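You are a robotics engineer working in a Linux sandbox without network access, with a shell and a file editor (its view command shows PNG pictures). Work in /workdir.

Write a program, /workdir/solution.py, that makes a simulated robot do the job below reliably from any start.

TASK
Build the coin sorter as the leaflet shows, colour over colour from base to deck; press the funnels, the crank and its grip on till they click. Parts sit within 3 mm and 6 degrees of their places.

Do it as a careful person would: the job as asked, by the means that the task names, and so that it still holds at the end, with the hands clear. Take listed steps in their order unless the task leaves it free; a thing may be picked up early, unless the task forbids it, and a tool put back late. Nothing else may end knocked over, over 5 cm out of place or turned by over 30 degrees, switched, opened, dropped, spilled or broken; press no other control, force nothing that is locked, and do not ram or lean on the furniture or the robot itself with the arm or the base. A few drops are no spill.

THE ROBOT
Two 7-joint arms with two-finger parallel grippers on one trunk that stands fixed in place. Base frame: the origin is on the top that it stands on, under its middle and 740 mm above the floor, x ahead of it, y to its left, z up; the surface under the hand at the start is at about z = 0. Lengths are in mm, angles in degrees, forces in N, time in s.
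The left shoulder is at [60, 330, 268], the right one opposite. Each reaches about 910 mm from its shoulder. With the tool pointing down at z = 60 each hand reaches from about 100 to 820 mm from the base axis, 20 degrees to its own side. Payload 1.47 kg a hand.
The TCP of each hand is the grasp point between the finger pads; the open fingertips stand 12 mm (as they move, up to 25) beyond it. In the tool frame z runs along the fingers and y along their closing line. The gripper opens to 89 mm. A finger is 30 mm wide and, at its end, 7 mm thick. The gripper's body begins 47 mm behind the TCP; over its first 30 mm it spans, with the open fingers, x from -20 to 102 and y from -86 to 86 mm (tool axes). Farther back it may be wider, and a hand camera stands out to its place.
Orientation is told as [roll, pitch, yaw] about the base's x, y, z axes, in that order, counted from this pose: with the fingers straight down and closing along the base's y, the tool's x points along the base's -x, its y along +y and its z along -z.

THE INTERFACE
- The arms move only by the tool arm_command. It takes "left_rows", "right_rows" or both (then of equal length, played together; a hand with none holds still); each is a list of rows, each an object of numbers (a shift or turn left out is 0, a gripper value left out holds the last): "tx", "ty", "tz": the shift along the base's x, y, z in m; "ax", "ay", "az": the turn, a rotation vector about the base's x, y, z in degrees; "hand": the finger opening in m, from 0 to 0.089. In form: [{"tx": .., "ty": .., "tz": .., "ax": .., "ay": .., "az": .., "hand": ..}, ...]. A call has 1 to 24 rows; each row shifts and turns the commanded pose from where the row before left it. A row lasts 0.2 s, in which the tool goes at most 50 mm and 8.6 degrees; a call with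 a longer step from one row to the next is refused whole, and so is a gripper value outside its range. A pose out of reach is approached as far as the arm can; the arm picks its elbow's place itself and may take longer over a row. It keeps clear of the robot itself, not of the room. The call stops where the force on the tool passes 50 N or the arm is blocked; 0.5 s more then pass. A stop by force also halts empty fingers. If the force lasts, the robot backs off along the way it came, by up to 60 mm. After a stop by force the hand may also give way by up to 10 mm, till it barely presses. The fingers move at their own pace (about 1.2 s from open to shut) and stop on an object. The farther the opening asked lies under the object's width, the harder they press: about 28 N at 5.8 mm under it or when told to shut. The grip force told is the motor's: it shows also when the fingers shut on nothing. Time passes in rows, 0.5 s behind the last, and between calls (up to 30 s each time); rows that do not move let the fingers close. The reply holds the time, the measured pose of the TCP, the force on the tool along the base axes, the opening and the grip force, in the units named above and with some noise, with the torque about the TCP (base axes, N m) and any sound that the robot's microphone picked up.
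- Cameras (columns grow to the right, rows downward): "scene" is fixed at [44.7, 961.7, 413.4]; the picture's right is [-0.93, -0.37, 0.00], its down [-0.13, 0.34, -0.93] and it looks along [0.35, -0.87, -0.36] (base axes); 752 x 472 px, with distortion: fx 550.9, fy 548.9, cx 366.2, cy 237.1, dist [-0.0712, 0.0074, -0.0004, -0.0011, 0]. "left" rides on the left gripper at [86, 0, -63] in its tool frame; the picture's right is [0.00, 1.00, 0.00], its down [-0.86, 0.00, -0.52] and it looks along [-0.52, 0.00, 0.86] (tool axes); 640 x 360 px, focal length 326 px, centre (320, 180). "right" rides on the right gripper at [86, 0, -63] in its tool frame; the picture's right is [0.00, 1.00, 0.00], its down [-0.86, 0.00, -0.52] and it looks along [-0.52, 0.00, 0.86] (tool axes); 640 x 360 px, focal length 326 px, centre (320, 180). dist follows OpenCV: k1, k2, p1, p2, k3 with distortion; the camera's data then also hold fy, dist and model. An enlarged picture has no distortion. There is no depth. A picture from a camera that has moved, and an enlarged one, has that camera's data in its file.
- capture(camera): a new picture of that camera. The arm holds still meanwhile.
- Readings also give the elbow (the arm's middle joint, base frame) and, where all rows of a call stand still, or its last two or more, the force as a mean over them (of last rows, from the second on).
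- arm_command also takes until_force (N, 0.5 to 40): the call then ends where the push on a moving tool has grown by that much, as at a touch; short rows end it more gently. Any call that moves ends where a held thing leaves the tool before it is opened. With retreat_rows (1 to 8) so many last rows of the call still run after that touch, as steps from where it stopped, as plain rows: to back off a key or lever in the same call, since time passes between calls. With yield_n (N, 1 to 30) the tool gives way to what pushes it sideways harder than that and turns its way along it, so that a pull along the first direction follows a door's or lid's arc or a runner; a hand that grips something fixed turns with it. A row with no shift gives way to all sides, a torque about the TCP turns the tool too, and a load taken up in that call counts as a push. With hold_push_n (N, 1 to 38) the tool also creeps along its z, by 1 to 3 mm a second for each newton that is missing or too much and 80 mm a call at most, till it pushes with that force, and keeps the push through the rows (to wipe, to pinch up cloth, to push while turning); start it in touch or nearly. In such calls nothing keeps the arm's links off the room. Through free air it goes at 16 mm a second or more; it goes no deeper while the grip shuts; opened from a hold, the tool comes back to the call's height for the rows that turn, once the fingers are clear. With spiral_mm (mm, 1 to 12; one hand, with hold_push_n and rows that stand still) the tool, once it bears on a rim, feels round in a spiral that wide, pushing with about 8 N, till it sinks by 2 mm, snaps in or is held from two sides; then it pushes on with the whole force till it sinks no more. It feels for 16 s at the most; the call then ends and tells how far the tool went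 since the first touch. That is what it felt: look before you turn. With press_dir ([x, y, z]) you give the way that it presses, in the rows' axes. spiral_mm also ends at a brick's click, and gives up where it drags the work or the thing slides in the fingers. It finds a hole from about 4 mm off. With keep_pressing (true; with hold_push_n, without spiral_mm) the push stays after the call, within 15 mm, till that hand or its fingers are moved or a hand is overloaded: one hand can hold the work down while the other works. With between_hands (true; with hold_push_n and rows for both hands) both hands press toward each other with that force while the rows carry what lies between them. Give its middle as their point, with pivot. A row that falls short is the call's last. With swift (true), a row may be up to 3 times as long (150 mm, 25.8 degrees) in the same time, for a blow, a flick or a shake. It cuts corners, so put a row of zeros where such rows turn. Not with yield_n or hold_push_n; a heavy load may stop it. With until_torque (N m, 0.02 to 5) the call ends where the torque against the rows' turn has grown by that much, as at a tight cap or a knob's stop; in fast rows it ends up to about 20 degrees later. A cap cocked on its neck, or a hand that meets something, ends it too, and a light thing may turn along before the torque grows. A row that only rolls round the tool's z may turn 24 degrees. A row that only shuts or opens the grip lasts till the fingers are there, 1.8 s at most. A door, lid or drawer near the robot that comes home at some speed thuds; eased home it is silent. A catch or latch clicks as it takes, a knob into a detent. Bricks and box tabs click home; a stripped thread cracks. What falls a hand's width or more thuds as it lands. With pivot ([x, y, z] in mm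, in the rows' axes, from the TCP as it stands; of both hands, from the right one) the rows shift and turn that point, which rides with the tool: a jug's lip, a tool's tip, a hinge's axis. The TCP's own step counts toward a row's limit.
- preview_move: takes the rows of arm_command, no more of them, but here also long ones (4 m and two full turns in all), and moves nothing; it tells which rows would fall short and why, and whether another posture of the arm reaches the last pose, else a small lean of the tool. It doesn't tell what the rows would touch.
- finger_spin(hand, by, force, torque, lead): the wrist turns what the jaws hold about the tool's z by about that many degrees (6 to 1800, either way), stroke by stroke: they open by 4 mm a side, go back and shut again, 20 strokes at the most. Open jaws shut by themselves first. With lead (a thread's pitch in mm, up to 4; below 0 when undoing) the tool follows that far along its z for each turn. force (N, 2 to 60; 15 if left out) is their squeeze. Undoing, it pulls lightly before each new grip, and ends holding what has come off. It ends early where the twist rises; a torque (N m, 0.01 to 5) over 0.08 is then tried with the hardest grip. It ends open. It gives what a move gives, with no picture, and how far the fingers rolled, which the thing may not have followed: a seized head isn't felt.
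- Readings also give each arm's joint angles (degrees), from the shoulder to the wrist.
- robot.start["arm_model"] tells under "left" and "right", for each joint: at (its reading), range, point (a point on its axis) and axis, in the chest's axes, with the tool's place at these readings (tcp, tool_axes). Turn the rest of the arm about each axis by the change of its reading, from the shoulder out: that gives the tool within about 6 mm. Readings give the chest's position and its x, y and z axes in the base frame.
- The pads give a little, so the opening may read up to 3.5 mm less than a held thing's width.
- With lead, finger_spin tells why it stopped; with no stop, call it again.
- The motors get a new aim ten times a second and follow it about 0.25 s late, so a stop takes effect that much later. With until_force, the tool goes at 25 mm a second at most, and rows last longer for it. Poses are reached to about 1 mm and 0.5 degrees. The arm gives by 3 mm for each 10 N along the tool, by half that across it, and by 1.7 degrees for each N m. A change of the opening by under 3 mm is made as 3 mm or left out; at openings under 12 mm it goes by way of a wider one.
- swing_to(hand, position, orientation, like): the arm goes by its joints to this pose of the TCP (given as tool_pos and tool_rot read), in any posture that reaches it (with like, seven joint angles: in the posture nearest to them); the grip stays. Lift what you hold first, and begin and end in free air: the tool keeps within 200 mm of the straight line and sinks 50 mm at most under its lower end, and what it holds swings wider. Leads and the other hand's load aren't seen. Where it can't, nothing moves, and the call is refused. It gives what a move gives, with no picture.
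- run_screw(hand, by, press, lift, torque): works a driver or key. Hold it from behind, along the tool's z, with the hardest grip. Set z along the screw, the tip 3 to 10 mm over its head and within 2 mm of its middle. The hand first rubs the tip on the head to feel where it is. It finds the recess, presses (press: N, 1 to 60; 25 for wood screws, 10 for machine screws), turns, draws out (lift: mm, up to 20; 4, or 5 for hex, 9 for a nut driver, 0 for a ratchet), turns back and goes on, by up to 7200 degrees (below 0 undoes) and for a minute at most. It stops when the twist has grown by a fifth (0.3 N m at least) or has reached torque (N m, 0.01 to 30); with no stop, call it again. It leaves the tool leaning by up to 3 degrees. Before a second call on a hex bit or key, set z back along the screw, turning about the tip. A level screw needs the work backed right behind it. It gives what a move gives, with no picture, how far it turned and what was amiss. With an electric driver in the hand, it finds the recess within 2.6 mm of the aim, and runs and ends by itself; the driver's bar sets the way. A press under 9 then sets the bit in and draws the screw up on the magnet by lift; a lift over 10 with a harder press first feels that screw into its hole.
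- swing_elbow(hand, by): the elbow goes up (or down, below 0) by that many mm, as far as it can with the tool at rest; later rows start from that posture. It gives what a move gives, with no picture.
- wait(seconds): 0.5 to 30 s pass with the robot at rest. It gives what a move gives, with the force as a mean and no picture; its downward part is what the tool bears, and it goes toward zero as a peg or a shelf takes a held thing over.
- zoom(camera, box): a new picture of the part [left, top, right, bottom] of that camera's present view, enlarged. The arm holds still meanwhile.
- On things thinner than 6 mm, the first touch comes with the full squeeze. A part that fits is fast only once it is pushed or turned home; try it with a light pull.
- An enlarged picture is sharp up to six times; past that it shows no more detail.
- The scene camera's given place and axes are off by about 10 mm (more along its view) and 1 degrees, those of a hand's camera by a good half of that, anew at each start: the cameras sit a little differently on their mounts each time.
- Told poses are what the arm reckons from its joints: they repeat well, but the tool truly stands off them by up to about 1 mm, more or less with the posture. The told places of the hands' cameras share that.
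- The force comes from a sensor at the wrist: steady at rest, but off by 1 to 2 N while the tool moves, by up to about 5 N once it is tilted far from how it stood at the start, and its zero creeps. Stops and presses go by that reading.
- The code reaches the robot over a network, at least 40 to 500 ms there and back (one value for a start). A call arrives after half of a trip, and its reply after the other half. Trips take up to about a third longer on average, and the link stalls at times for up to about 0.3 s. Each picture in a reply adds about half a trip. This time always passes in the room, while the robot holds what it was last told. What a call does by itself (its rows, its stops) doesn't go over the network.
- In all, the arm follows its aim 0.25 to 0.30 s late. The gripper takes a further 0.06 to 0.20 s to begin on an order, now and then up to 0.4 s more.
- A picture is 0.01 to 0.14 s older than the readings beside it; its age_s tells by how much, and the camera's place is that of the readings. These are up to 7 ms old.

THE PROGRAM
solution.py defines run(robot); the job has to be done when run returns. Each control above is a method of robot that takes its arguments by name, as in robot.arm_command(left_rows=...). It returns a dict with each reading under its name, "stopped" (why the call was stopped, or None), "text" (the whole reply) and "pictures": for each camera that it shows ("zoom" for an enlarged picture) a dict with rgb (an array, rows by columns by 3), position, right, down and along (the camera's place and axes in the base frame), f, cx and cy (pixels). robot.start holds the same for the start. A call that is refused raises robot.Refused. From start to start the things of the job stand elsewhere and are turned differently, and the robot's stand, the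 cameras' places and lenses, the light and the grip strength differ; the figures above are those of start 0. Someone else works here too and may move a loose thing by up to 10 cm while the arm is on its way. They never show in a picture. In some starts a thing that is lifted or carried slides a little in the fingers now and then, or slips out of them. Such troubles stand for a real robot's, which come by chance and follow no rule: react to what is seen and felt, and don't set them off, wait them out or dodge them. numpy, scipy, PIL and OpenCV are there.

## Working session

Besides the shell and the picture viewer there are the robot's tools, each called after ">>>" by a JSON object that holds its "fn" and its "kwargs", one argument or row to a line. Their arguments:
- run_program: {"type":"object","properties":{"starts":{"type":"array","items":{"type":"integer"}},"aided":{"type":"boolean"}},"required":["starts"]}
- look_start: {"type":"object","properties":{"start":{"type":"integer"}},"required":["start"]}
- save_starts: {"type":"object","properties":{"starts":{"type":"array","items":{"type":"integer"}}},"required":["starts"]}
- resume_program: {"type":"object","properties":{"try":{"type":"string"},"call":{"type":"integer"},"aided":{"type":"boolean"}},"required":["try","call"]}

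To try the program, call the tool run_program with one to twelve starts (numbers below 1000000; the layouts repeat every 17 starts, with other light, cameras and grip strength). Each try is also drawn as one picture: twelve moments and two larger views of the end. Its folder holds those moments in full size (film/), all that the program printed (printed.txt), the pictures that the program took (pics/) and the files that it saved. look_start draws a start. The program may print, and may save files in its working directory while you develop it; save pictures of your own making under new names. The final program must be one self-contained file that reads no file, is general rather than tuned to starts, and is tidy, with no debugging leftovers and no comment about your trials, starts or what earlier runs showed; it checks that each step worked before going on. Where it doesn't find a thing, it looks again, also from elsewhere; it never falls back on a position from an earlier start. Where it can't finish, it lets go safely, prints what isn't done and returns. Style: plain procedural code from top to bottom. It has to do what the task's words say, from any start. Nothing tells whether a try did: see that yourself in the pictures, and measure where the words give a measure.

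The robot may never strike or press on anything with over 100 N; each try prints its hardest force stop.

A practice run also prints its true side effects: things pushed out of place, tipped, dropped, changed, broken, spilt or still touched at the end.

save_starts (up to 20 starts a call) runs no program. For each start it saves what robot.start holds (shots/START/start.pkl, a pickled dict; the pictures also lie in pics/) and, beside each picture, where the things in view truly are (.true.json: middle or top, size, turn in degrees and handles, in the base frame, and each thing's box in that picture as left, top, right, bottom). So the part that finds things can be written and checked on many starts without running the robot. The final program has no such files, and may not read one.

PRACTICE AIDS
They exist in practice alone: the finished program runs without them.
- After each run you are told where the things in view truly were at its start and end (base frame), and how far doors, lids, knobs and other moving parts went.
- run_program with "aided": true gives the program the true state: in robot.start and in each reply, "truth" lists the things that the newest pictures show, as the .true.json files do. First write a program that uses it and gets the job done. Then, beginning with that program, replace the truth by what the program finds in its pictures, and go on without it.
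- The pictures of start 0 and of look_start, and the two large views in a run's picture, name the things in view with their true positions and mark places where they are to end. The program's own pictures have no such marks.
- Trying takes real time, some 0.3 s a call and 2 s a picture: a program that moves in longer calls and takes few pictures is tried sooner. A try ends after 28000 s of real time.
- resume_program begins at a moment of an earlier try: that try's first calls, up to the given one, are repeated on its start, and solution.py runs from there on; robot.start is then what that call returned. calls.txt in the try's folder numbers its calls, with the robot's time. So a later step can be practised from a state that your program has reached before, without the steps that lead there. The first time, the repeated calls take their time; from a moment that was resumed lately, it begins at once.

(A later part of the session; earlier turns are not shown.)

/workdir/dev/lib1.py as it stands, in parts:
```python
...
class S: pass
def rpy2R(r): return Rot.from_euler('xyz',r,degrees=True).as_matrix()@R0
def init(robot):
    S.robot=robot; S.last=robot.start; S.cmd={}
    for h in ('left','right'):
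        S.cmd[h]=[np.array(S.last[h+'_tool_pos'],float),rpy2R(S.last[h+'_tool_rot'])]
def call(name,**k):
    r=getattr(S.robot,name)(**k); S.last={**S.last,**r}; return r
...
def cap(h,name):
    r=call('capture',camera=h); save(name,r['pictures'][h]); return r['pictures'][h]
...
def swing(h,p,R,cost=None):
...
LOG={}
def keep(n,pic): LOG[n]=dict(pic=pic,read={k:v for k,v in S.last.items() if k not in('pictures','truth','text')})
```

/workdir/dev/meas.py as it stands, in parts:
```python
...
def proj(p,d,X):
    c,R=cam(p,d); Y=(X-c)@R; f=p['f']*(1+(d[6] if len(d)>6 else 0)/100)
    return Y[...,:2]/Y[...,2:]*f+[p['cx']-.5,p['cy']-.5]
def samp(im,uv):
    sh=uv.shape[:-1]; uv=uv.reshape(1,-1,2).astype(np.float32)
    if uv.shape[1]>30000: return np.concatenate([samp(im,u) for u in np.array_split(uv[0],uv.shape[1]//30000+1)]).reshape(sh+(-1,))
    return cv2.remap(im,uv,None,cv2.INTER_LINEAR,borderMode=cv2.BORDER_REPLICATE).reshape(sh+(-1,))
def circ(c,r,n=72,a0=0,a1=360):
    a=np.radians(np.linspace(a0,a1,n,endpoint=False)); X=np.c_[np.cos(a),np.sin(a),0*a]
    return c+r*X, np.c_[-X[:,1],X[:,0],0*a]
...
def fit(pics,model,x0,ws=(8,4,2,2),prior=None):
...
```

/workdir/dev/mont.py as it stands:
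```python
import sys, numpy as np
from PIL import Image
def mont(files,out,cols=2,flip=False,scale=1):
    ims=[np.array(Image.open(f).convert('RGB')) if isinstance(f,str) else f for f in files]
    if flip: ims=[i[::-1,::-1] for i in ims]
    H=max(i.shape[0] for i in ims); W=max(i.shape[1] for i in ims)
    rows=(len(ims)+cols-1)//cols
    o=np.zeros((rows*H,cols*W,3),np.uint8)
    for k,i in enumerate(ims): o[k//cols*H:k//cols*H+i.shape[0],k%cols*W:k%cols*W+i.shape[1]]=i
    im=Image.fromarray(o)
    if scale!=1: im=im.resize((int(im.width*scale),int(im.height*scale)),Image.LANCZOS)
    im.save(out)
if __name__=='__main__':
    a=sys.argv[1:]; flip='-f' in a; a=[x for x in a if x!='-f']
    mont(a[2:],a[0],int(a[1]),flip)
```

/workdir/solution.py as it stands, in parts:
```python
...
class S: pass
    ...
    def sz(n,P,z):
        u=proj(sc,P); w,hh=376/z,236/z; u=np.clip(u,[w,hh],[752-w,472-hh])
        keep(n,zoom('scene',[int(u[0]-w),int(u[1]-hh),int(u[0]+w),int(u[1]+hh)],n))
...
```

View /tmp/a.png

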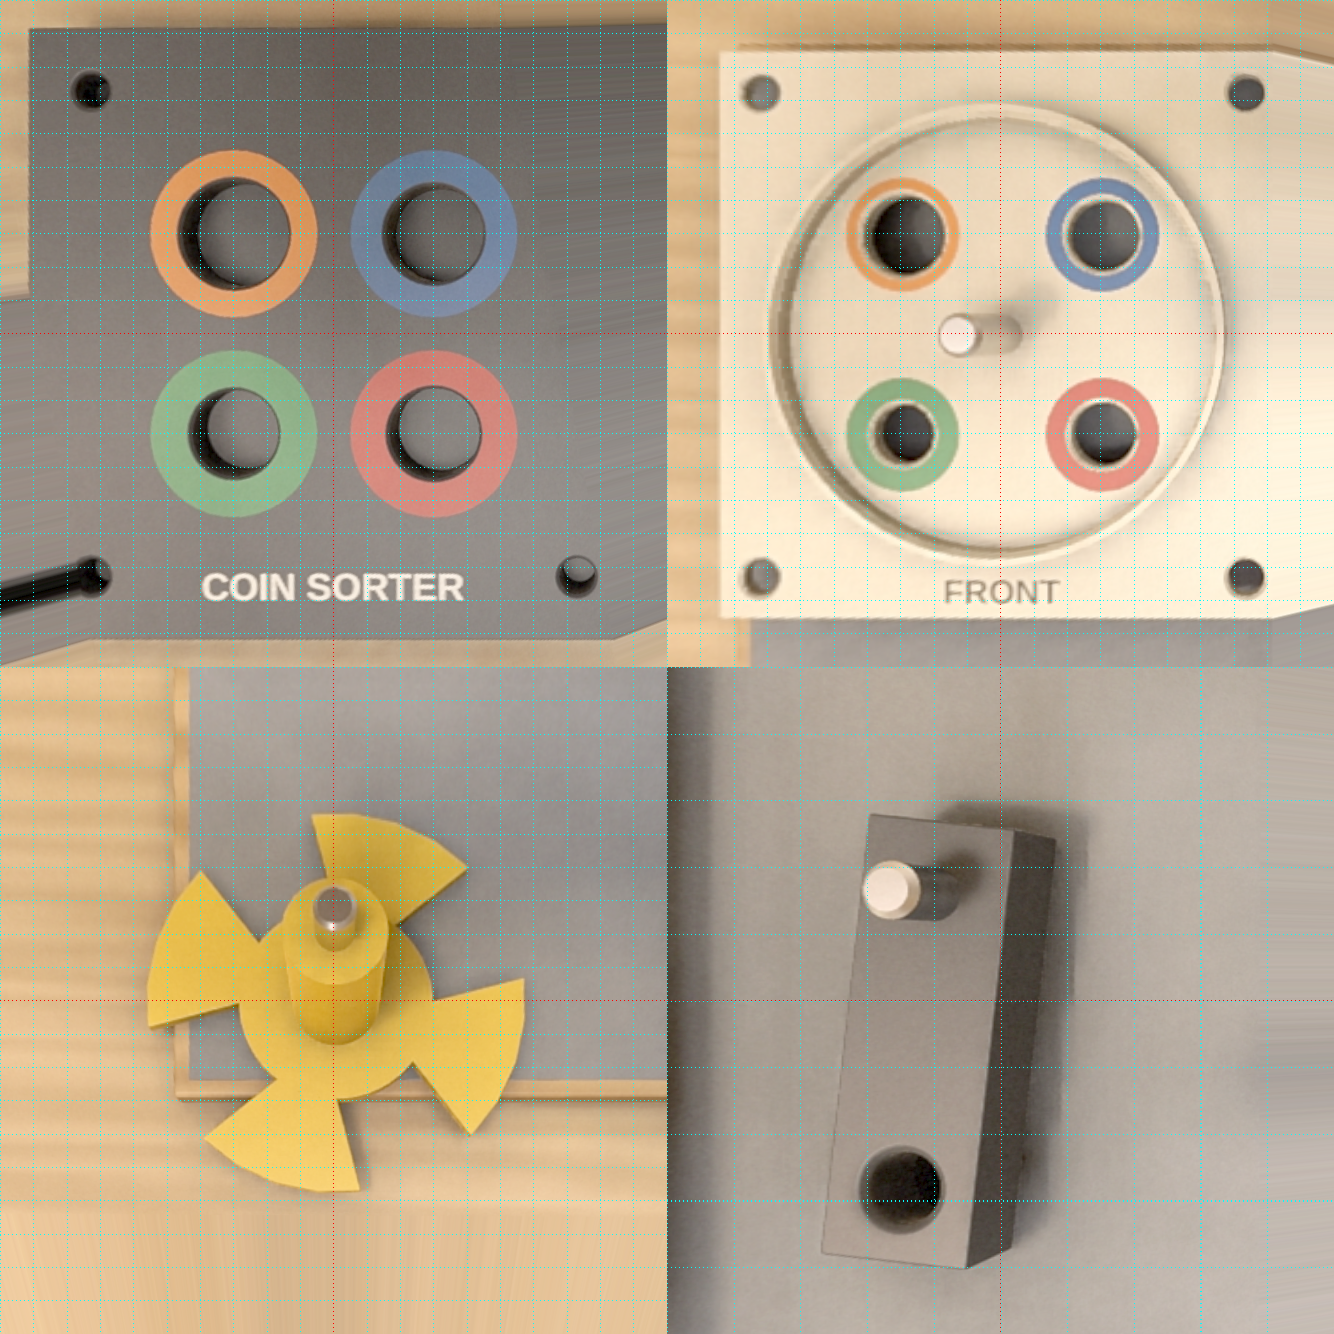

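View /tmp/b.png

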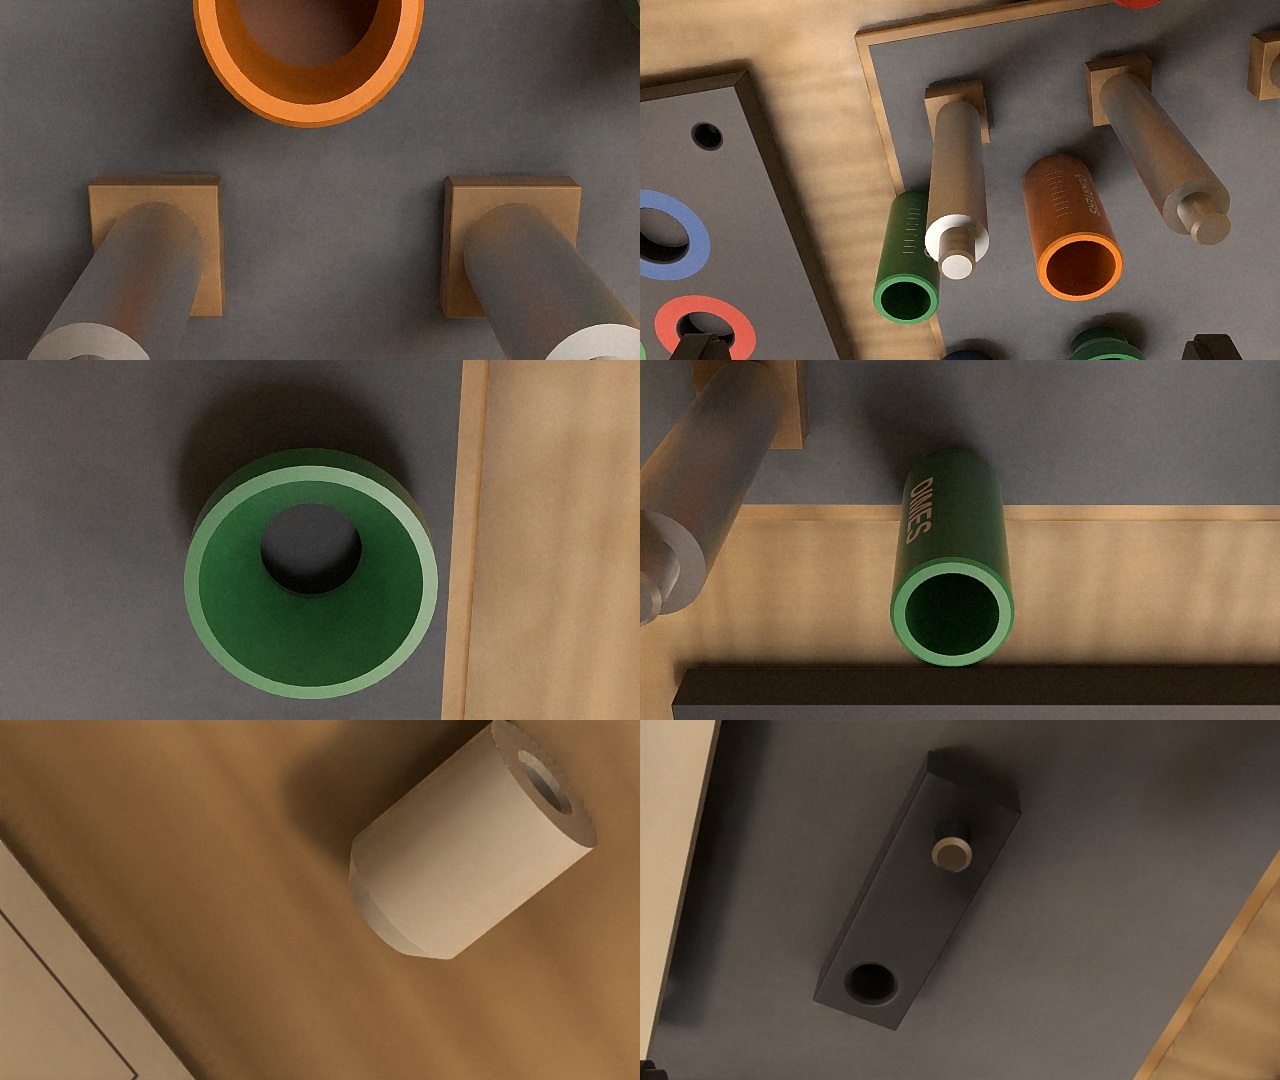

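```bash
cd /workdir/dev; cat > m3.py <<'EOF'
from meas import *
from mont import mont
L=pickle.load(open('../runs/006_start0/log.pkl','rb')); cal=pickle.load(open('cal0.pkl','rb'))
def P(*n): return [L[k]['pic'] for k in n]
def cf(name,h,pics,x0,ws=(6,3,2,1.5)):
    x,e=fit(pics,lambda x,k:(cal[h][:6],*circ(x[:3],x[3])),x0,ws); print(name,x,round(e,2)); return x
b=P('L0','L1','L2','L3','L4','L5'); c=cal['L'][6:8]
for n,o,r in(('green',(-30,30),13.7),('red',(-30,-30),14.3),('blue',(30,-30),15.3),('orange',(30,30),16.8),('hole',(-73,73),6),('hole',(73,73),6),('hole',(-73,-73),6)): cf(n,'L',b,[*(c+o),21,r],(3,2,1.5))
d=P('deck0','deck90','deck200')
for n,o,z,r in(('ring',(-30,30),26,17),('ring',(30,-30),26,17),('hole',(-73,73),26,5.6),('hole',(73,-73),26,5.6),('hole',(73,73),26,5.6),('lip o',(0,0),32,67),('lip i',(0,0),32,64.5),('post',(0,0),54,4.5),('post',(0,0),53,5.5)): cf('deck '+n,'L',d,[429.3+o[0],433.6+o[1],z,r],(3,2,1.5))
d=P('star0','star90','star200')
for n,z,r in(('disc',12,29),('hub',53,13),('pin',63,4),('tips',12,57)): cf('star '+n,'L',d,[221.3,478.5,z,r],(4,2,1.5))
d=P('ring0','ring90','ring200')
for n,z,r in(('o',44,63),('i',44,60.5)): cf('ring '+n,'L',d,[267.3,291.6,z,r],(2,2,1.5))
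d=P('crank0','crank90','crank200')
cf('crank hole','L',d,[387.5,303.7,19,6.4]); cf('crank pin','L',d,[432.5,299,28,3.2]);
d=P('funnel170','funnel90'); cf('fun o','R',d,[258,-138,34,22],(10,4,2)); cf('fun i','R',d,[258,-138,34,19.5],(6,3,2)); cf('fun throat','R',d,[258,-138,17,10],(12,6,3,2))
d=P('dime170','dime90'); cf('dime o','R',d,[361,-58,72,11.5],(6,3,2)); cf('dime i','R',d,[361,-58,72,9.5],(6,3,2))
d=P('cent170','cent90'); cf('cent o','R',d,[465,-150,64,12],(6,3,2)); cf('cent i','R',d,[465,-150,64,10],(6,3,2))
d=P('pillar170','pillar90'); cf('pil top','R',d,[408,-86,119,4],(6,3,2)); cf('pil sh','R',d,[408,-86,108,9],(6,3,2))
def rect(p,d,o,ex,ey,hx,hy,res):
    A,B=np.meshgrid(np.arange(-hx,hx,res),np.arange(-hy,hy,res))
    X=np.array(o)+A[...,None]*ex-B[...,None]*ey
    im=samp(p['rgb'],proj(p,d,X)); im=(255*(im/im.max())**.6).astype(np.uint8).copy()
    for t in np.arange(-100,101,5):
        k=int(round((t+hy)/res)); j=int(round((t+hx)/res))
        if 0<=k<im.shape[0]: im[k,::4]=(0,255,255) if t else (255,0,0)
        if 0<=j<im.shape[1]: im[::4,j]=(0,255,255) if t else (255,0,0)
    return im
ims=[rect(L[n]['pic'],cal['L'][:6],[*c,z],np.array([0,-1,0]),np.array([1,0,0]),25,25,.1) for n,c,z in(('grip60',(492,30),10),('grip-50',(492,30),10))]
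import json
pic=json.load(open('../runs/003_start0/sz.json')); pic={k:np.array(v) for k,v in pic.items()}; pic['rgb']=np.array(Image.open('../runs/003_start0/sz.png'))
ims.append(cv2.resize(pic['rgb'][200:450,380:630],(500,500),interpolation=cv2.INTER_CUBIC))
mont(ims,'/tmp/a.png',3)
EOF
python3 m3.py
```

```text
green [314.27 118.59  20.58  13.95] 0.11
red [314.27  58.56  20.74  14.49] 0.17
blue [374.24  58.56  21.    15.56] 0.17
orange [374.29 118.55  20.92  17.12] 0.1
hole [271.15 161.75  20.28   6.12] 0.37
hole [417.2  161.53  20.27   5.38] 0.35
hole [271.51  15.68  21.14   6.36] 0.2
deck ring [399.38 463.31  26.28  16.96] 0.07
deck ring [459.22 403.4   26.36  16.95] 0.05
deck hole [356.36 506.25  25.3    5.6 ] 0.13
deck hole [502.06 360.46  25.37   5.48] 0.14
deck hole [501.8  506.19  25.73   5.46] 0.14
deck lip o [430.3  432.7   32.69  66.02] 0.47
deck lip i [428.21 433.92  31.34  64.66] 0.5
deck post [429.3  433.38  53.96   4.41] 0.13
deck post [429.3  433.38  53.96   4.41] 0.12
star disc [221.48 478.28  12.15  29.01] 0.23
star hub [221.49 478.28  52.18  12.98] 0.19
star pin [221.45 478.26  63.21   4.03] 0.25
star tips [221.5  478.2   11.82  56.53] 0.28
ring o [267.4  291.38  44.13  62.14] 0.28
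ring i [267.41 291.38  44.17  59.75] 0.3
crank hole [387.97 302.53  20.15   6.39] 0.41
crank pin [431.86 297.76  29.06   4.02] 0.28
fun o [ 257.96 -138.64   34.65   21.96] 0.43
fun i [ 257.97 -138.65   34.69   19.39] 0.39
fun throat [ 257.99 -138.74   17.63    9.09] 0.57
dime o [361.46 -58.03  72.5   11.88] 0.52
dime i [361.44 -58.16  72.03   9.37] 0.31
cent o [ 465.25 -149.75   65.     12.38] 0.37
cent i [ 465.19 -149.85   64.6     9.93] 0.37
pil top [408.45 -85.77 118.43   4.02] 0.24
pil sh [408.42 -85.83 106.47   9.04] 0.27
```

View /tmp/a.png

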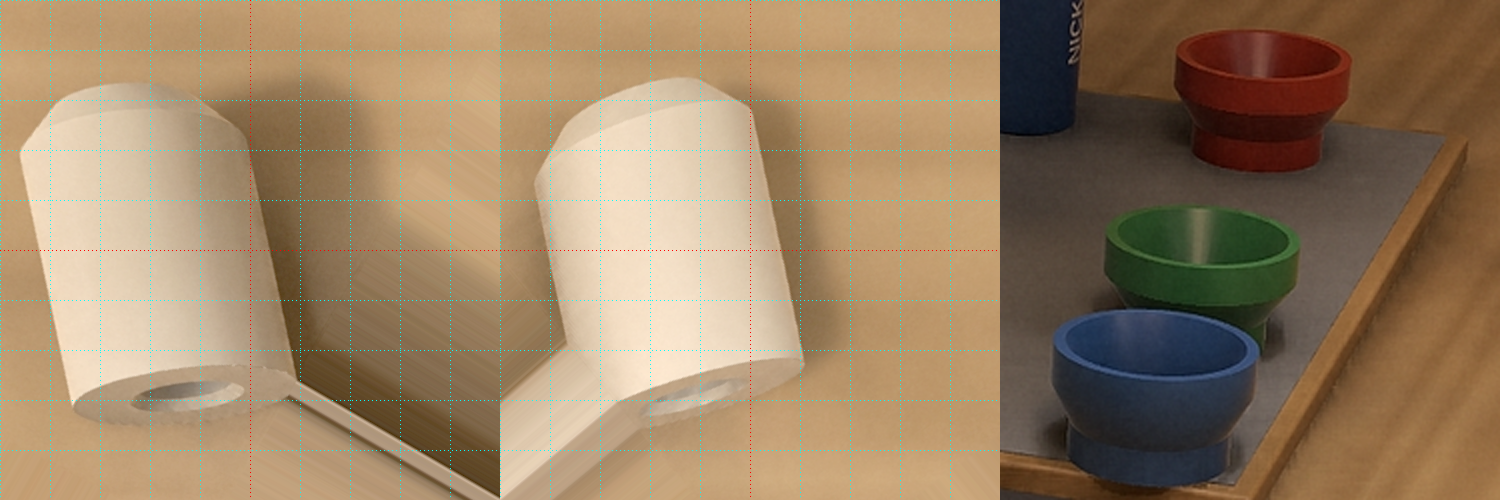

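```bash
cd /workdir; cat dev/lib1.py > dev/lib2.py; cat >> dev/lib2.py <<'EOF'
def tip(w): return 12+math.sqrt(55**2-(35.465-(88.9-w)/2)**2)-42.04
def st(h,tag):
    r=S.last; t=r['text'].split('\n')
    ex=[l for l in t if not l.startswith(('left_','right_','chest','time_s','left joints','right joints'))]
    print(f"{r['time_s']:.1f} {tag}: {r[h+'_tool_pos']} rot {r[h+'_tool_rot']} F {r[h+'_contact_force']} w {r[h+'_grip_width']} g {r[h+'_gripper_force']}",ex or '')
def rows(h,L,**k): return call('arm_command',**{h+'_rows':L},**k)
def grip(h,w): rows(h,[dict(hand=w/1e3)])
def down(h,d,f=None,step=10,**k):
    n=max(1,math.ceil(abs(d)/step))
    if f: k['until_force']=f
    return rows(h,[dict(tz=-d/n/1e3)]*n,**k)
def pp(h,name,src,ztip,w,yaw,dst,zdrop,yaw2,depth,push=0,sq=0,lift=130):
    z=ztip+tip(w)
    swing(h,[*src,z+lift],rpy2R([0,0,yaw])); st(h,name+' over'); grip(h,w+14); st(h,'opened')
    down(h,lift,step=30); st(h,'down'); grip(h,sq); st(h,'shut'); down(h,-lift,step=30); st(h,'up')
    keep(name+'_held',cap(h,name+'_held'))
    z2=zdrop+tip(w)
    swing(h,[*dst,max(z2+70,z+lift)],rpy2R([0,0,yaw2])); st(h,'carried')
    down(h,max(z2+70,z+lift)-z2-6,step=30); st(h,'hover'); keep(name+'_hover',cap(h,name+'_hover'))
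    down(h,6+depth+3,f=5,step=2); st(h,'touch'); print('    sunk',round(z2-S.last[h+'_tool_pos'][2],1))
    if push:
        rows(h,[dict()]*10,hold_push_n=push); st(h,'push'); print('    sunk',round(z2-S.last[h+'_tool_pos'][2],1))
        rows(h,[dict()]*2); st(h,'after')
    grip(h,w+10); st(h,'open'); down(h,-100,step=30); st(h,'away')
EOF
cat dev/lib2.py > solution.py; cat >> solution.py <<'EOF'
def run(robot):
    init(robot); np.set_printoptions(precision=1,suppress=True,linewidth=200)
    swing('left',[350,400,300],rpy2R([0,0,100]))
    h='right'; o=np.array([1.2,-.2]); B=np.array([345,90])+o
    swing(h,[380,-150,250],rpy2R([0,0,60])); st(h,'sw')
    for k in range(2): call('wait',seconds=.5); st(h,'wait')
    for d in (.3,.3,.3,-.3,-.3,-.3,20,-20):
        rows(h,[dict(tx=d/1e3)]); st(h,f'x{d}')
    call('wait',seconds=.5); st(h,'wait')
    pp(h,'dime',o+[360,-58],52,25,90,B+[-30,30],65,135,18)
    pp(h,'quarter',o+[364,-124],52,31,170,B+[30,30],65,135,18)
    pp(h,'nickel',o+[335,-284],52,28,170,B+[30,-30]+[2.5,1],65,135,18)
    rows(h,[dict()]*2)
    pickle.dump(LOG,open('log.pkl','wb'))
EOF
sed -i "s/^    grip(h,w+10); st(h,'open')/    if z2-S.last[h+'_tool_pos'][2]<3:\n        rows(h,[dict()]*3,hold_push_n=10,spiral_mm=5); st(h,'spiral'); print('    sunk',round(z2-S.last[h+'_tool_pos'][2],1))\n&/" solution.py dev/lib2.py
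cat >> solution.py <<'EOF'
    pp(h,'cent',o+[464,-150],44,26,170,B+[-30,-30],65,135,18)
    pp(h,'fdime',o+[257,-138],22,44,150,B+[-30,30],73+14,135,9,push=20,lift=140)
    pp(h,'fnickel',o+[251,-64],22,44,150,B+[30,-30],73+14,135,9,push=12,lift=140)
    pp(h,'pillar',o+[407,-86],85,18,90,B+[73,-73],21+76,135,12,lift=70)
    keep('end',cap(h,'end'))
    h='left'; o=np.array([-.7,-1.5])
    pickle.dump(LOG,open('log.pkl','wb'))
EOF
```

```text
(no output)
```

>>> {"fn": "run_program", "kwargs": {
  "starts": [0]
}}

```text
start 0: the program ran to its end; ended at 234 s after 107 calls; force stops 0; side effects: none; picture: runs/007_start0/film.png
truly, at the start (base frame, mm): sorter base middle [345.0, 90.0, 11.0], turned -90.0 degrees; dime sorting tube middle [360.0, -58.0, 40.0], turned 50.0 degrees; cent sorting tube middle [464.0, -150.0, 32.0], turned 115.0 degrees; nickel sorting tube middle [335.0, -284.0, 40.0], turned -90.0 degrees; quarter sorting tube middle [364.0, -124.0, 40.0], turned 73.0 degrees; sorter pillar middle [407.0, -86.0, 64.0], turned -90.0 degrees; sorter pillar middle [407.0, -152.0, 64.0], turned -90.0 degrees; sorter pillar middle [407.0, -218.0, 64.0], turned -90.0 degrees; sorter pillar middle [407.0, -284.0, 64.0], turned -90.0 degrees; sorting deck middle [430.0, 435.0, 37.0], turned -90.0 degrees; hopper ring middle [268.0, 293.0, 26.0], turned -90.0 degrees; star wheel middle [222.0, 480.0, 36.0], turned -18.0 degrees; dime funnel middle [257.0, -138.0, 21.0], turned -147.0 degrees; cent funnel middle [273.0, -282.0, 21.0], turned -18.0 degrees; nickel funnel middle [251.0, -64.0, 21.0], turned -166.0 degrees; quarter funnel middle [166.0, -239.0, 13.0], turned -166.0 degrees
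truly, at the end (base frame, mm): sorter base middle [345.0, 90.0, 11.0], turned -90.0 degrees; dime sorting tube middle [315.0, 120.0, 41.0], turned 91.0 degrees; cent sorting tube middle [315.0, 60.0, 41.0], turned 87.0 degrees; nickel sorting tube middle [375.0, 60.0, 41.0], turned -120.0 degrees; quarter sorting tube middle [375.0, 120.0, 41.0], turned 34.0 degrees; sorter pillar middle [418.0, 17.0, 64.0], turned -45.0 degrees; sorter pillar middle [407.0, -152.0, 64.0], turned -90.0 degrees; sorter pillar middle [407.0, -218.0, 64.0], turned -90.0 degrees; sorter pillar middle [407.0, -284.0, 64.0], turned -90.0 degrees; sorting deck middle [430.0, 435.0, 37.0], turned -90.0 degrees; hopper ring middle [268.0, 293.0, 26.0], turned -90.0 degrees; star wheel middle [222.0, 480.0, 36.0], turned -18.0 degrees; dime funnel middle [315.0, 120.0, 79.0], turned -149.0 degrees; cent funnel middle [273.0, -282.0, 21.0], turned -18.0 degrees; nickel funnel middle [375.0, 61.0, 79.0], turned 180.0 degrees; quarter funnel middle [166.0, -239.0, 13.0], turned -166.0 degrees
3] F [0.0, -0.2, 0.2] w 53.6 g 0.0 
188.5 away: [324.7, 118.4, 202.4] rot [-4.8, -0.7, 134.8] F [-0.3, -0.7, 0.3] w 53.6 g 0.0 
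190.3 fnickel over: [252.7, -63.9, 185.6] rot [-0.1, 0.0, 149.7] F [-0.3, -0.2, 0.3] w 53.6 g 0.0 
191.6 opened: [252.8, -64.0, 185.5] rot [0.1, 0.0, 149.9] F [-0.2, 0.3, 0.0] w 57.6 g 0.0 
193.4 down: [251.7, -64.3, 45.0] rot [0.1, -0.1, 150.0] F [0.2, 0.0, 0.2] w 57.6 g 0.1 
195.6 shut: [252.4, -64.0, 45.2] rot [0.0, -0.1, 150.0] F [0.1, -0.4, 0.4] w 42.5 g 26.9 
197.5 up: [252.1, -64.5, 185.4] rot [0.0, 0.0, 149.9] F [0.0, -0.5, 0.1] w 42.5 g 27.7 
200.7 carried: [375.9, 59.5, 185.8] rot [0.1, 0.1, 135.1] F [-0.1, -0.3, 0.2] w 42.5 g 27.3 
202.2 hover: [375.5, 59.6, 116.5] rot [0.0, 0.1, 135.2] F [0.0, -0.5, -0.1] w 42.5 g 26.9 
205.4 touch: [376.3, 60.0, 103.4] rot [0.1, 0.1, 135.1] F [-0.1, -0.4, 1.0] w 42.5 g 27.4 ["stopped in row 9 (right hand): the force on the tool changed by as much as was asked; the commanded pose now lies on the row's line, as far along as the tool got"]
    sunk 7.0
208.2 push: [377.1, 60.9, 103.0] rot [-0.1, 0.1, 135.2] F [-2.0, -2.5, 12.9] w 42.5 g 27.0 
    sunk 7.4
209.4 after: [377.2, 61.0, 103.0] rot [-0.1, 0.1, 135.2] F [-1.8, -2.4, 12.9] w 42.5 g 27.1 
211.8 open: [377.0, 60.6, 103.7] rot [-0.1, 0.1, 135.2] F [0.0, -0.6, 0.3] w 53.6 g 0.1 
214.3 away: [376.6, 59.5, 196.2] rot [-0.1, 0.1, 135.1] F [0.1, -0.6, 0.1] w 53.6 g 0.1 
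216.6 pillar over: [408.4, -84.7, 179.4] rot [-0.1, 0.1, 89.9] F [0.2, -0.1, 0.3] w 53.6 g 0.0 
218.8 opened: [408.1, -86.3, 180.5] rot [-0.1, 0.1, 89.9] F [0.0, -0.5, 0.1] w 31.7 g 0.1 
220.2 down: [407.9, -86.1, 109.9] rot [0.0, 0.1, 89.9] F [0.2, -0.3, 0.4] w 31.7 g 0.1 
221.9 shut: [407.9, -86.3, 110.1] rot [-0.1, 0.1, 89.9] F [0.1, -0.5, 0.7] w 18.0 g 28.3 
223.3 up: [408.2, -86.3, 180.9] rot [-0.1, 0.1, 89.9] F [0.0, -0.1, -0.5] w 18.0 g 28.1 
225.6 carried: [419.0, 16.9, 192.1] rot [-0.2, 0.3, 135.1] F [-0.4, -0.4, -0.5] w 18.0 g 27.5 
227.0 hover: [419.0, 16.9, 128.1] rot [0.1, 0.1, 134.9] F [0.0, -0.6, -0.6] w 18.0 g 28.3 
230.8 touch: [419.3, 17.1, 110.4] rot [0.1, 0.1, 134.9] F [0.0, -0.3, 0.6] w 18.0 g 28.6 ["stopped in row 11 (right hand): the force on the tool changed by as much as was asked; the commanded pose now lies on the row's line, as far along as the tool got"]
    sunk 11.6
232.3 open: [419.3, 17.2, 110.3] rot [0.1, 0.1, 134.9] F [0.1, -0.1, 0.2] w 27.7 g 0.1 
233.9 away: [419.3, 16.7, 210.3] rot [0.1, 0.1, 134.9] F [0.3, -0.6, -0.2] w 27.7 g 0.1
```

```bash
cd /workdir; cut -c1-330 runs/007_start0/printed.txt | grep -v -E "opened|away| up:"
```

```text
8.8 sw: [380.5, -150.0, 249.8] rot [0.1, 0.0, 60.0] F [0.1, -0.3, -0.2] w 88.9 g 0.1 
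10.1 wait: [380.4, -149.9, 249.8] rot [0.1, 0.0, 60.1] F [0.1, -0.2, -0.3] w 88.9 g 0.0 
11.4 wait: [380.4, -149.9, 249.8] rot [0.1, 0.0, 60.1] F [0.1, 0.0, -0.2] w 88.9 g 0.0 
12.4 x0.3: [380.4, -149.9, 249.8] rot [0.1, 0.0, 60.1] F [-0.1, -0.1, -0.3] w 88.9 g 0.0 
13.4 x0.3: [380.4, -149.9, 249.8] rot [0.1, 0.0, 60.1] F [0.2, -0.2, -0.1] w 88.9 g 0.0 
14.5 x0.3: [380.4, -149.9, 249.8] rot [0.1, 0.0, 60.1] F [0.1, -0.2, -0.2] w 88.9 g 0.1 
15.5 x-0.3: [380.4, -149.9, 249.8] rot [0.1, 0.0, 60.1] F [0.1, -0.3, -0.3] w 88.9 g 0.1 
16.6 x-0.3: [380.4, -149.9, 249.8] rot [0.1, 0.0, 60.1] F [0.0, -0.1, -0.3] w 88.9 g 0.1 
17.6 x-0.3: [380.4, -149.9, 249.8] rot [0.1, 0.0, 60.1] F [0.2, -0.1, -0.2] w 88.9 g 0.1 
18.7 x20: [400.2, -150.4, 249.8] rot [0.2, 0.0, 60.0] F [-0.3, 0.0, 0.3] w 88.9 g 0.1 
19.7 x-20: [379.7, -149.9, 249.7] rot [0.0, 0.0, 60.1] F [-0.1, -0.3, -0.1] w 88.9 g 0.0 
21.0 wait: [380.0, -149.8, 249.9] rot [0.1, 0.0, 60.1] F [-0.1, -0.1, 0.2] w 88.9 g 0.1 
22.5 dime over: [361.3, -57.9, 206.4] rot [0.0, 0.0, 90.1] F [0.1, -0.1, 0.1] w 88.9 g 0.1 
26.2 down: [360.8, -57.8, 76.2] rot [0.1, -0.1, 90.0] F [-0.2, -0.1, 0.1] w 39.2 g 0.0 
27.9 shut: [360.8, -57.9, 76.4] rot [0.0, -0.1, 90.0] F [-0.1, -0.2, 0.4] w 24.5 g 27.9 
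32.0 carried: [315.8, 120.3, 206.9] rot [0.0, -0.1, 135.0] F [-0.1, -0.4, -0.5] w 24.5 g 28.4 
33.6 hover: [315.8, 120.1, 95.2] rot [0.0, -0.2, 135.0] F [-0.2, -0.3, 0.1] w 24.5 g 28.2 
37.3 touch: [315.7, 120.1, 77.6] rot [0.1, -0.2, 135.0] F [-1.1, 0.3, 1.0] w 24.5 g 27.6 ["stopped in row 12 (right hand): the force on the tool changed by as much as was asked; the commanded pose now lies on the row's line, as far along as the tool got"]
    sunk 12.2
38.8 open: [316.0, 119.9, 77.5] rot [0.1, -0.2, 135.0] F [0.1, -0.1, 0.5] w 34.6 g 0.3 
42.9 quarter over: [365.4, -124.3, 206.9] rot [-0.2, -0.1, 169.9] F [0.4, 0.0, 0.3] w 34.6 g 0.1 
46.1 down: [364.7, -124.0, 76.8] rot [-0.2, -0.2, 170.0] F [-0.6, -0.4, 0.2] w 44.3 g 0.0 
47.8 shut: [364.6, -124.2, 76.8] rot [-0.2, -0.1, 170.0] F [0.0, 0.0, 0.6] w 31.0 g 28.1 
52.6 carried: [376.2, 120.2, 207.1] rot [0.1, 0.0, 135.2] F [0.1, -0.2, 0.1] w 31.0 g 28.1 
54.3 hover: [376.2, 119.9, 95.1] rot [0.1, 0.0, 135.3] F [0.2, -0.5, -0.1] w 31.0 g 28.4 
57.1 touch: [376.0, 120.4, 87.2] rot [0.2, 0.0, 135.3] F [0.1, 0.1, 0.1] w 31.0 g 28.2 ["stopped in row 7 (right hand): the force on the tool changed by as much as was asked; the commanded pose now lies on the row's line, as far along as the tool got"]
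    sunk 2.4
75.2 spiral: [375.2, 121.3, 77.2] rot [0.2, -0.5, 139.2] F [-4.7, -1.0, 8.8] w 30.2 g 28.9 ['the right tool went since the first touch: [-0.9, 0.9, -0.4]']
    sunk 12.4
77.0 open: [375.2, 121.0, 77.1] rot [0.1, -0.5, 139.1] F [0.0, -0.2, -0.2] w 40.3 g 0.1 
81.3 nickel over: [336.1, -284.3, 206.8] rot [0.0, 0.1, 169.8] F [-0.5, 0.0, 0.3] w 40.3 g 0.0 
84.2 down: [335.8, -284.0, 76.5] rot [-0.1, 0.0, 169.9] F [0.2, -0.2, 0.2] w 40.3 g 0.0 
85.6 shut: [335.9, -283.8, 76.8] rot [-0.1, 0.1, 169.9] F [0.1, -0.2, 0.4] w 27.7 g 27.7 
90.8 carried: [378.3, 61.4, 206.2] rot [0.2, 0.1, 135.1] F [-0.1, -0.4, -0.2] w 27.4 g 27.7 
92.4 hover: [378.6, 60.8, 95.7] rot [-0.1, -0.1, 135.3] F [0.1, 0.1, -0.1] w 27.4 g 27.9 
95.0 touch: [379.0, 61.2, 89.9] rot [0.0, -0.1, 135.2] F [0.1, -0.1, 0.8] w 27.4 g 27.7 ["stopped in row 6 (right hand): the force on the tool changed by as much as was asked; the commanded pose now lies on the row's line, as far along as the tool got"]
    sunk -0.2
102.6 spiral: [374.4, 60.6, 77.9] rot [-0.1, 0.2, 135.1] F [-0.1, -0.6, 1.7] w 27.4 g 27.8 ['the right tool went since the first touch: [-4.7, -1.4, -11.9]', 'stopped in row 3 (right hand): it sank and bears again, or is held from two sides; the commanded pose is now the measured one']
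    sunk 11.8
104.0 open: [374.5, 60.6, 77.9] rot [-0.5, 0.3, 135.1] F [-0.1, -0.6, 0.0] w 37.4 g 0.0 
109.2 cent over: [464.6, -150.3, 198.9] rot [0.1, -0.2, 170.1] F [0.5, -0.3, 0.2] w 37.4 g 0.1 
112.6 down: [465.2, -150.2, 68.4] rot [0.0, -0.2, 170.1] F [-0.1, -0.4, 0.3] w 40.3 g 0.0 
114.2 shut: [465.2, -150.1, 68.7] rot [0.0, -0.1, 170.1] F [0.0, -0.2, 0.5] w 25.9 g 28.1 
119.1 carried: [316.1, 60.2, 199.2] rot [-0.1, 0.0, 135.1] F [0.4, -0.2, 0.3] w 25.9 g 28.2 
120.8 hover: [315.4, 60.0, 95.7] rot [-0.1, -0.1, 135.2] F [-0.2, -0.2, -0.4] w 25.9 g 27.8 
123.3 touch: [316.0, 59.6, 87.7] rot [0.0, -0.1, 135.2] F [0.1, -0.4, 0.3] w 25.9 g 27.7 ["stopped in row 6 (right hand): the force on the tool changed by as much as was asked; the commanded pose now lies on the row's line, as far along as the tool got"]
    sunk 2.1
141.4 spiral: [312.3, 62.8, 77.7] rot [-0.4, -0.4, 133.8] F [-1.3, 1.9, 3.8] w 25.2 g 28.0 ['the right tool went since the first touch: [-4.0, 2.7, -0.2]']
    sunk 12.1
143.2 open: [312.2, 62.7, 77.7] rot [-0.4, -0.5, 133.8] F [-0.1, -0.1, 0.2] w 35.3 g 0.0 
146.9 fdime over: [258.3, -138.5, 185.1] rot [-0.2, -0.1, 149.8] F [0.1, -0.4, 0.1] w 35.3 g 0.1 
150.4 down: [258.3, -138.1, 45.2] rot [-0.1, -0.3, 149.9] F [-0.1, 0.1, -0.1] w 58.3 g 0.1 
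153.1 shut: [258.2, -138.0, 45.6] rot [0.0, -0.1, 149.9] F [0.1, -0.6, 0.6] w 43.6 g 27.3 
158.4 carried: [315.8, 118.5, 185.1] rot [0.2, 0.2, 134.9] F [-0.2, -0.4, 0.0] w 42.5 g 23.7 
160.7 hover: [316.9, 119.3, 116.1] rot [0.1, 0.1, 134.9] F [-0.2, -0.6, 0.3] w 42.5 g 23.6 
163.4 touch: [316.8, 120.4, 108.5] rot [0.1, 0.1, 134.9] F [-0.2, -0.3, 0.7] w 42.5 g 23.9 ["stopped in row 7 (right hand): the force on the tool changed by as much as was asked; the commanded pose now lies on the row's line, as far along as the tool got"]
    sunk 1.9
166.2 push: [316.9, 121.9, 107.6] rot [0.1, 0.2, 135.0] F [-3.3, -4.8, 19.9] w 42.5 g 24.0 
    sunk 2.8
167.5 after: [317.0, 122.0, 107.5] rot [0.2, 0.1, 135.0] F [-3.2, -4.8, 19.7] w 42.5 g 24.1 
184.5 spiral: [320.7, 120.0, 104.7] rot [-4.0, -1.2, 135.2] F [-6.1, -1.8, 7.3] w 42.5 g 23.6 ['the right tool went since the first touch: [3.6, -2.0, -2.7]']
    sunk 5.7
186.9 open: [319.2, 119.5, 104.6] rot [-3.4, -1.3, 135.3] F [0.0, -0.2, 0.2] w 53.6 g 0.0 
190.3 fnickel over: [252.7, -63.9, 185.6] rot [-0.1, 0.0, 149.7] F [-0.3, -0.2, 0.3] w 53.6 g 0.0 
193.4 down: [251.7, -64.3, 45.0] rot [0.1, -0.1, 150.0] F [0.2, 0.0, 0.2] w 57.6 g 0.1 
195.6 shut: [252.4, -64.0, 45.2] rot [0.0, -0.1, 150.0] F [0.1, -0.4, 0.4] w 42.5 g 26.9 
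200.7 carried: [375.9, 59.5, 185.8] rot [0.1, 0.1, 135.1] F [-0.1, -0.3, 0.2] w 42.5 g 27.3 
202.2 hover: [375.5, 59.6, 116.5] rot [0.0, 0.1, 135.2] F [0.0, -0.5, -0.1] w 42.5 g 26.9 
205.4 touch: [376.3, 60.0, 103.4] rot [0.1, 0.1, 135.1] F [-0.1, -0.4, 1.0] w 42.5 g 27.4 ["stopped in row 9 (right hand): the force on the tool changed by as much as was asked; the commanded pose now lies on the row's line, as far along as the tool got"]
    sunk 7.0
208.2 push: [377.1, 60.9, 103.0] rot [-0.1, 0.1, 135.2] F [-2.0, -2.5, 12.9] w 42.5 g 27.0 
    sunk 7.4
209.4 after: [377.2, 61.0, 103.0] rot [-0.1, 0.1, 135.2] F [-1.8, -2.4, 12.9] w 42.5 g 27.1 
211.8 open: [377.0, 60.6, 103.7] rot [-0.1, 0.1, 135.2] F [0.0, -0.6, 0.3] w 53.6 g 0.1 
216.6 pillar over: [408.4, -84.7, 179.4] rot [-0.1, 0.1, 89.9] F [0.2, -0.1, 0.3] w 53.6 g 0.0 
220.2 down: [407.9, -86.1, 109.9] rot [0.0, 0.1, 89.9] F [0.2, -0.3, 0.4] w 31.7 g 0.1 
221.9 shut: [407.9, -86.3, 110.1] rot [-0.1, 0.1, 89.9] F [0.1, -0.5, 0.7] w 18.0 g 28.3 
225.6 carried: [419.0, 16.9, 192.1] rot [-0.2, 0.3, 135.1] F [-0.4, -0.4, -0.5] w 18.0 g 27.5 
227.0 hover: [419.0, 16.9, 128.1] rot [0.1, 0.1, 134.9] F [0.0, -0.6, -0.6] w 18.0 g 28.3 
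230.8 touch: [419.3, 17.1, 110.4] rot [0.1, 0.1, 134.9] F [0.0, -0.3, 0.6] w 18.0 g 28.6 ["stopped in row 11 (right hand): the force on the tool changed by as much as was asked; the commanded pose now lies on the row's line, as far along as the tool got"]
    sunk 11.6
232.3 open: [419.3, 17.2, 110.3] rot [0.1, 0.1, 134.9] F [0.1, -0.1, 0.2] w 27.7 g 0.1 
```

```bash
cd /workdir; grep -n -E " (205.4|208.2|233.9) " runs/007_start0/calls.txt; cat dev/lib2.py > solution.py; cat >> solution.py <<'EOF'
def run(robot):
    init(robot); np.set_printoptions(precision=1,suppress=True,linewidth=200)
    h='right'; o=np.array([1.2,-.2]); B=np.array([345,90])+o
    for f in (8,14,20,26,32):
        rows(h,[dict()]*8,hold_push_n=f); st(h,f'push{f}'); print([k for k in S.last if not k.startswith(('left_','right_'))])
    grip(h,54); st(h,'open'); down(h,-100,step=30)
    pp(h,'fcent',o+[273,-282],22,44,150,B+[-30,-30],73+14,135,9,push=28,lift=140)
    pp(h,'fquarter',o+[166,-239],14,44,60,B+[30,30],73+14,45,9,push=28,lift=150)
    for y,c,yaw in ((-86,(73,-73),135),(-152,(73,73),135),(-218,(-73,73),135),(-284,(-73,-73),135)):
        pp(h,'pillar',o+[407,y],85,18,90,B+c,21+76,yaw,12,lift=130)
    swing(h,[345,60,260],rpy2R([0,0,135]));keep('end',cap(h,'end'))
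    swing(h,[380,-250,260],rpy2R([0,0,135]))
    pickle.dump(LOG,open('log.pkl','wb'))
EOF
sed -i 's/^    down(h,6+depth+3,f=5,step=2)/    down(h,6+depth+3,f=14,step=2)/' solution.py dev/lib2.py
```

```text
90:90 205.4 s arm_command
91:91 208.2 s arm_command
106:106 233.9 s arm_command
```

>>> {"fn": "resume_program", "kwargs": {
  "try": "007_start0",
  "call": 90
}}

```text
start 0: the program ran to its end; ended at 386 s after 87 calls; force stops 0; side effects: none; picture: runs/008_start0/film.png
truly, at the start (base frame, mm): sorter base middle [345.0, 90.0, 11.0], turned -90.0 degrees; dime sorting tube middle [360.0, -58.0, 40.0], turned 50.0 degrees; cent sorting tube middle [464.0, -150.0, 32.0], turned 115.0 degrees; nickel sorting tube middle [335.0, -284.0, 40.0], turned -90.0 degrees; quarter sorting tube middle [364.0, -124.0, 40.0], turned 73.0 degrees; sorter pillar middle [407.0, -86.0, 64.0], turned -90.0 degrees; sorter pillar middle [407.0, -152.0, 64.0], turned -90.0 degrees; sorter pillar middle [407.0, -218.0, 64.0], turned -90.0 degrees; sorter pillar middle [407.0, -284.0, 64.0], turned -90.0 degrees; sorting deck middle [430.0, 435.0, 37.0], turned -90.0 degrees; hopper ring middle [268.0, 293.0, 26.0], turned -90.0 degrees; star wheel middle [222.0, 480.0, 36.0], turned -18.0 degrees; dime funnel middle [257.0, -138.0, 21.0], turned -147.0 degrees; cent funnel middle [273.0, -282.0, 21.0], turned -18.0 degrees; nickel funnel middle [251.0, -64.0, 21.0], turned -166.0 degrees; quarter funnel middle [166.0, -239.0, 13.0], turned -166.0 degrees
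truly, at the end (base frame, mm): sorter base middle [345.0, 90.0, 11.0], turned -90.0 degrees; dime sorting tube middle [315.0, 120.0, 41.0], turned 91.0 degrees; cent sorting tube middle [350.0, 74.0, 38.0], turned -177.0 degrees; nickel sorting tube middle [375.0, 60.0, 41.0], turned -119.0 degrees; quarter sorting tube middle [375.0, 120.0, 41.0], turned 45.0 degrees; sorter pillar middle [418.0, 17.0, 64.0], turned -45.0 degrees; sorter pillar middle [418.0, 163.0, 64.0], turned -45.0 degrees; sorter pillar middle [272.0, 163.0, 64.0], turned -45.0 degrees; sorter pillar middle [272.0, 17.0, 64.0], turned -45.0 degrees; sorting deck middle [430.0, 435.0, 37.0], turned -90.0 degrees; hopper ring middle [268.0, 293.0, 26.0], turned -90.0 degrees; star wheel middle [222.0, 480.0, 36.0], turned -18.0 degrees; dime funnel middle [315.0, 120.0, 79.0], turned -148.0 degrees; cent funnel middle [346.0, 37.0, 42.0], turned 157.0 degrees; nickel funnel middle [375.0, 60.0, 78.0], turned -179.0 degrees; quarter funnel middle [166.0, -239.0, 13.0], turned -166.0 degrees
152.0, 109.5] rot [-0.1, 0.1, 90.1] F [-0.4, -0.3, 0.2] w 18.0 g 28.2 
325.6 up: [408.2, -152.3, 239.8] rot [-0.1, 0.2, 90.0] F [0.2, 0.0, -0.3] w 18.0 g 27.8 
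329.1 carried: [419.8, 162.7, 239.9] rot [0.0, -0.2, 134.9] F [-0.1, -0.2, -0.3] w 18.0 g 28.0 
331.5 hover: [419.6, 163.0, 128.3] rot [0.0, -0.2, 135.0] F [-0.2, -0.1, -0.2] w 18.0 g 27.8 
335.1 touch: [419.3, 163.1, 109.6] rot [0.1, -0.2, 135.0] F [-1.0, -1.2, 3.9] w 18.0 g 27.6 
    sunk 12.4
336.9 open: [419.3, 163.0, 109.5] rot [0.0, -0.2, 135.0] F [0.1, -0.2, 0.4] w 27.7 g 0.1 
338.6 away: [419.0, 162.9, 207.1] rot [0.0, -0.2, 134.9] F [0.1, -0.4, 0.6] w 27.7 g 0.0 
340.6 pillar over: [407.9, -218.6, 239.5] rot [-0.1, -0.1, 89.9] F [0.1, 0.2, 0.1] w 27.7 g 0.1 
341.9 opened: [408.4, -218.1, 239.9] rot [0.0, 0.0, 89.9] F [0.1, 0.1, 0.1] w 31.7 g 0.1 
343.8 down: [407.9, -217.8, 109.5] rot [0.1, 0.0, 90.0] F [-0.1, -0.3, 0.1] w 31.7 g 0.1 
345.4 shut: [407.9, -217.8, 109.9] rot [0.0, 0.0, 90.0] F [0.3, -0.5, 0.3] w 18.0 g 27.4 
347.3 up: [408.0, -218.1, 240.0] rot [0.0, 0.0, 89.9] F [0.0, -0.3, -0.3] w 18.0 g 27.4 
350.5 carried: [273.0, 162.2, 239.3] rot [-0.1, -0.1, 135.0] F [0.2, -0.1, -0.4] w 18.0 g 28.0 
352.1 hover: [273.2, 162.2, 128.4] rot [-0.2, -0.1, 135.1] F [-0.1, -0.2, -0.2] w 18.0 g 27.8 
355.7 touch: [273.0, 162.5, 110.3] rot [0.0, -0.1, 135.0] F [-1.6, -1.6, 6.0] w 18.0 g 27.9 
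    sunk 11.7
358.2 open: [272.6, 163.6, 110.2] rot [-0.1, -0.2, 135.1] F [0.2, -0.3, 0.2] w 27.7 g 0.0 
359.9 away: [272.6, 162.9, 207.4] rot [-0.2, -0.2, 135.0] F [0.0, -0.1, 0.1] w 27.7 g 0.1 
362.7 pillar over: [408.7, -283.0, 240.4] rot [-0.1, 0.0, 90.1] F [-0.4, -0.3, 0.0] w 27.7 g 0.0 
364.8 opened: [408.1, -284.5, 240.5] rot [-0.1, 0.0, 90.1] F [0.1, -0.3, 0.2] w 31.7 g 0.1 
366.6 down: [407.8, -285.0, 109.3] rot [0.1, -0.1, 90.1] F [-0.2, 0.0, 0.1] w 31.7 g 0.0 
368.2 shut: [407.9, -284.0, 109.8] rot [0.0, -0.1, 90.1] F [-0.1, -0.1, 0.3] w 18.0 g 28.2 
370.1 up: [407.8, -284.5, 240.1] rot [0.0, 0.0, 90.0] F [0.2, 0.1, -0.7] w 18.0 g 27.8 
372.2 carried: [272.2, 17.4, 240.2] rot [0.2, 0.2, 135.3] F [0.1, 0.3, -0.3] w 18.0 g 27.9 
373.9 hover: [273.3, 17.2, 127.8] rot [0.0, 0.0, 134.9] F [0.2, -0.5, -0.2] w 18.0 g 27.9 
377.5 touch: [273.1, 17.3, 110.3] rot [0.2, 0.0, 135.0] F [-1.9, -1.3, 7.8] w 18.0 g 28.0 
    sunk 11.7
379.4 open: [273.0, 17.1, 110.3] rot [0.0, -0.1, 135.0] F [0.2, -0.1, 0.6] w 27.7 g 0.0 
381.0 away: [273.2, 17.1, 207.7] rot [-0.1, 0.0, 134.9] F [0.0, -0.1, -0.3] w 27.7 g 0.0
```

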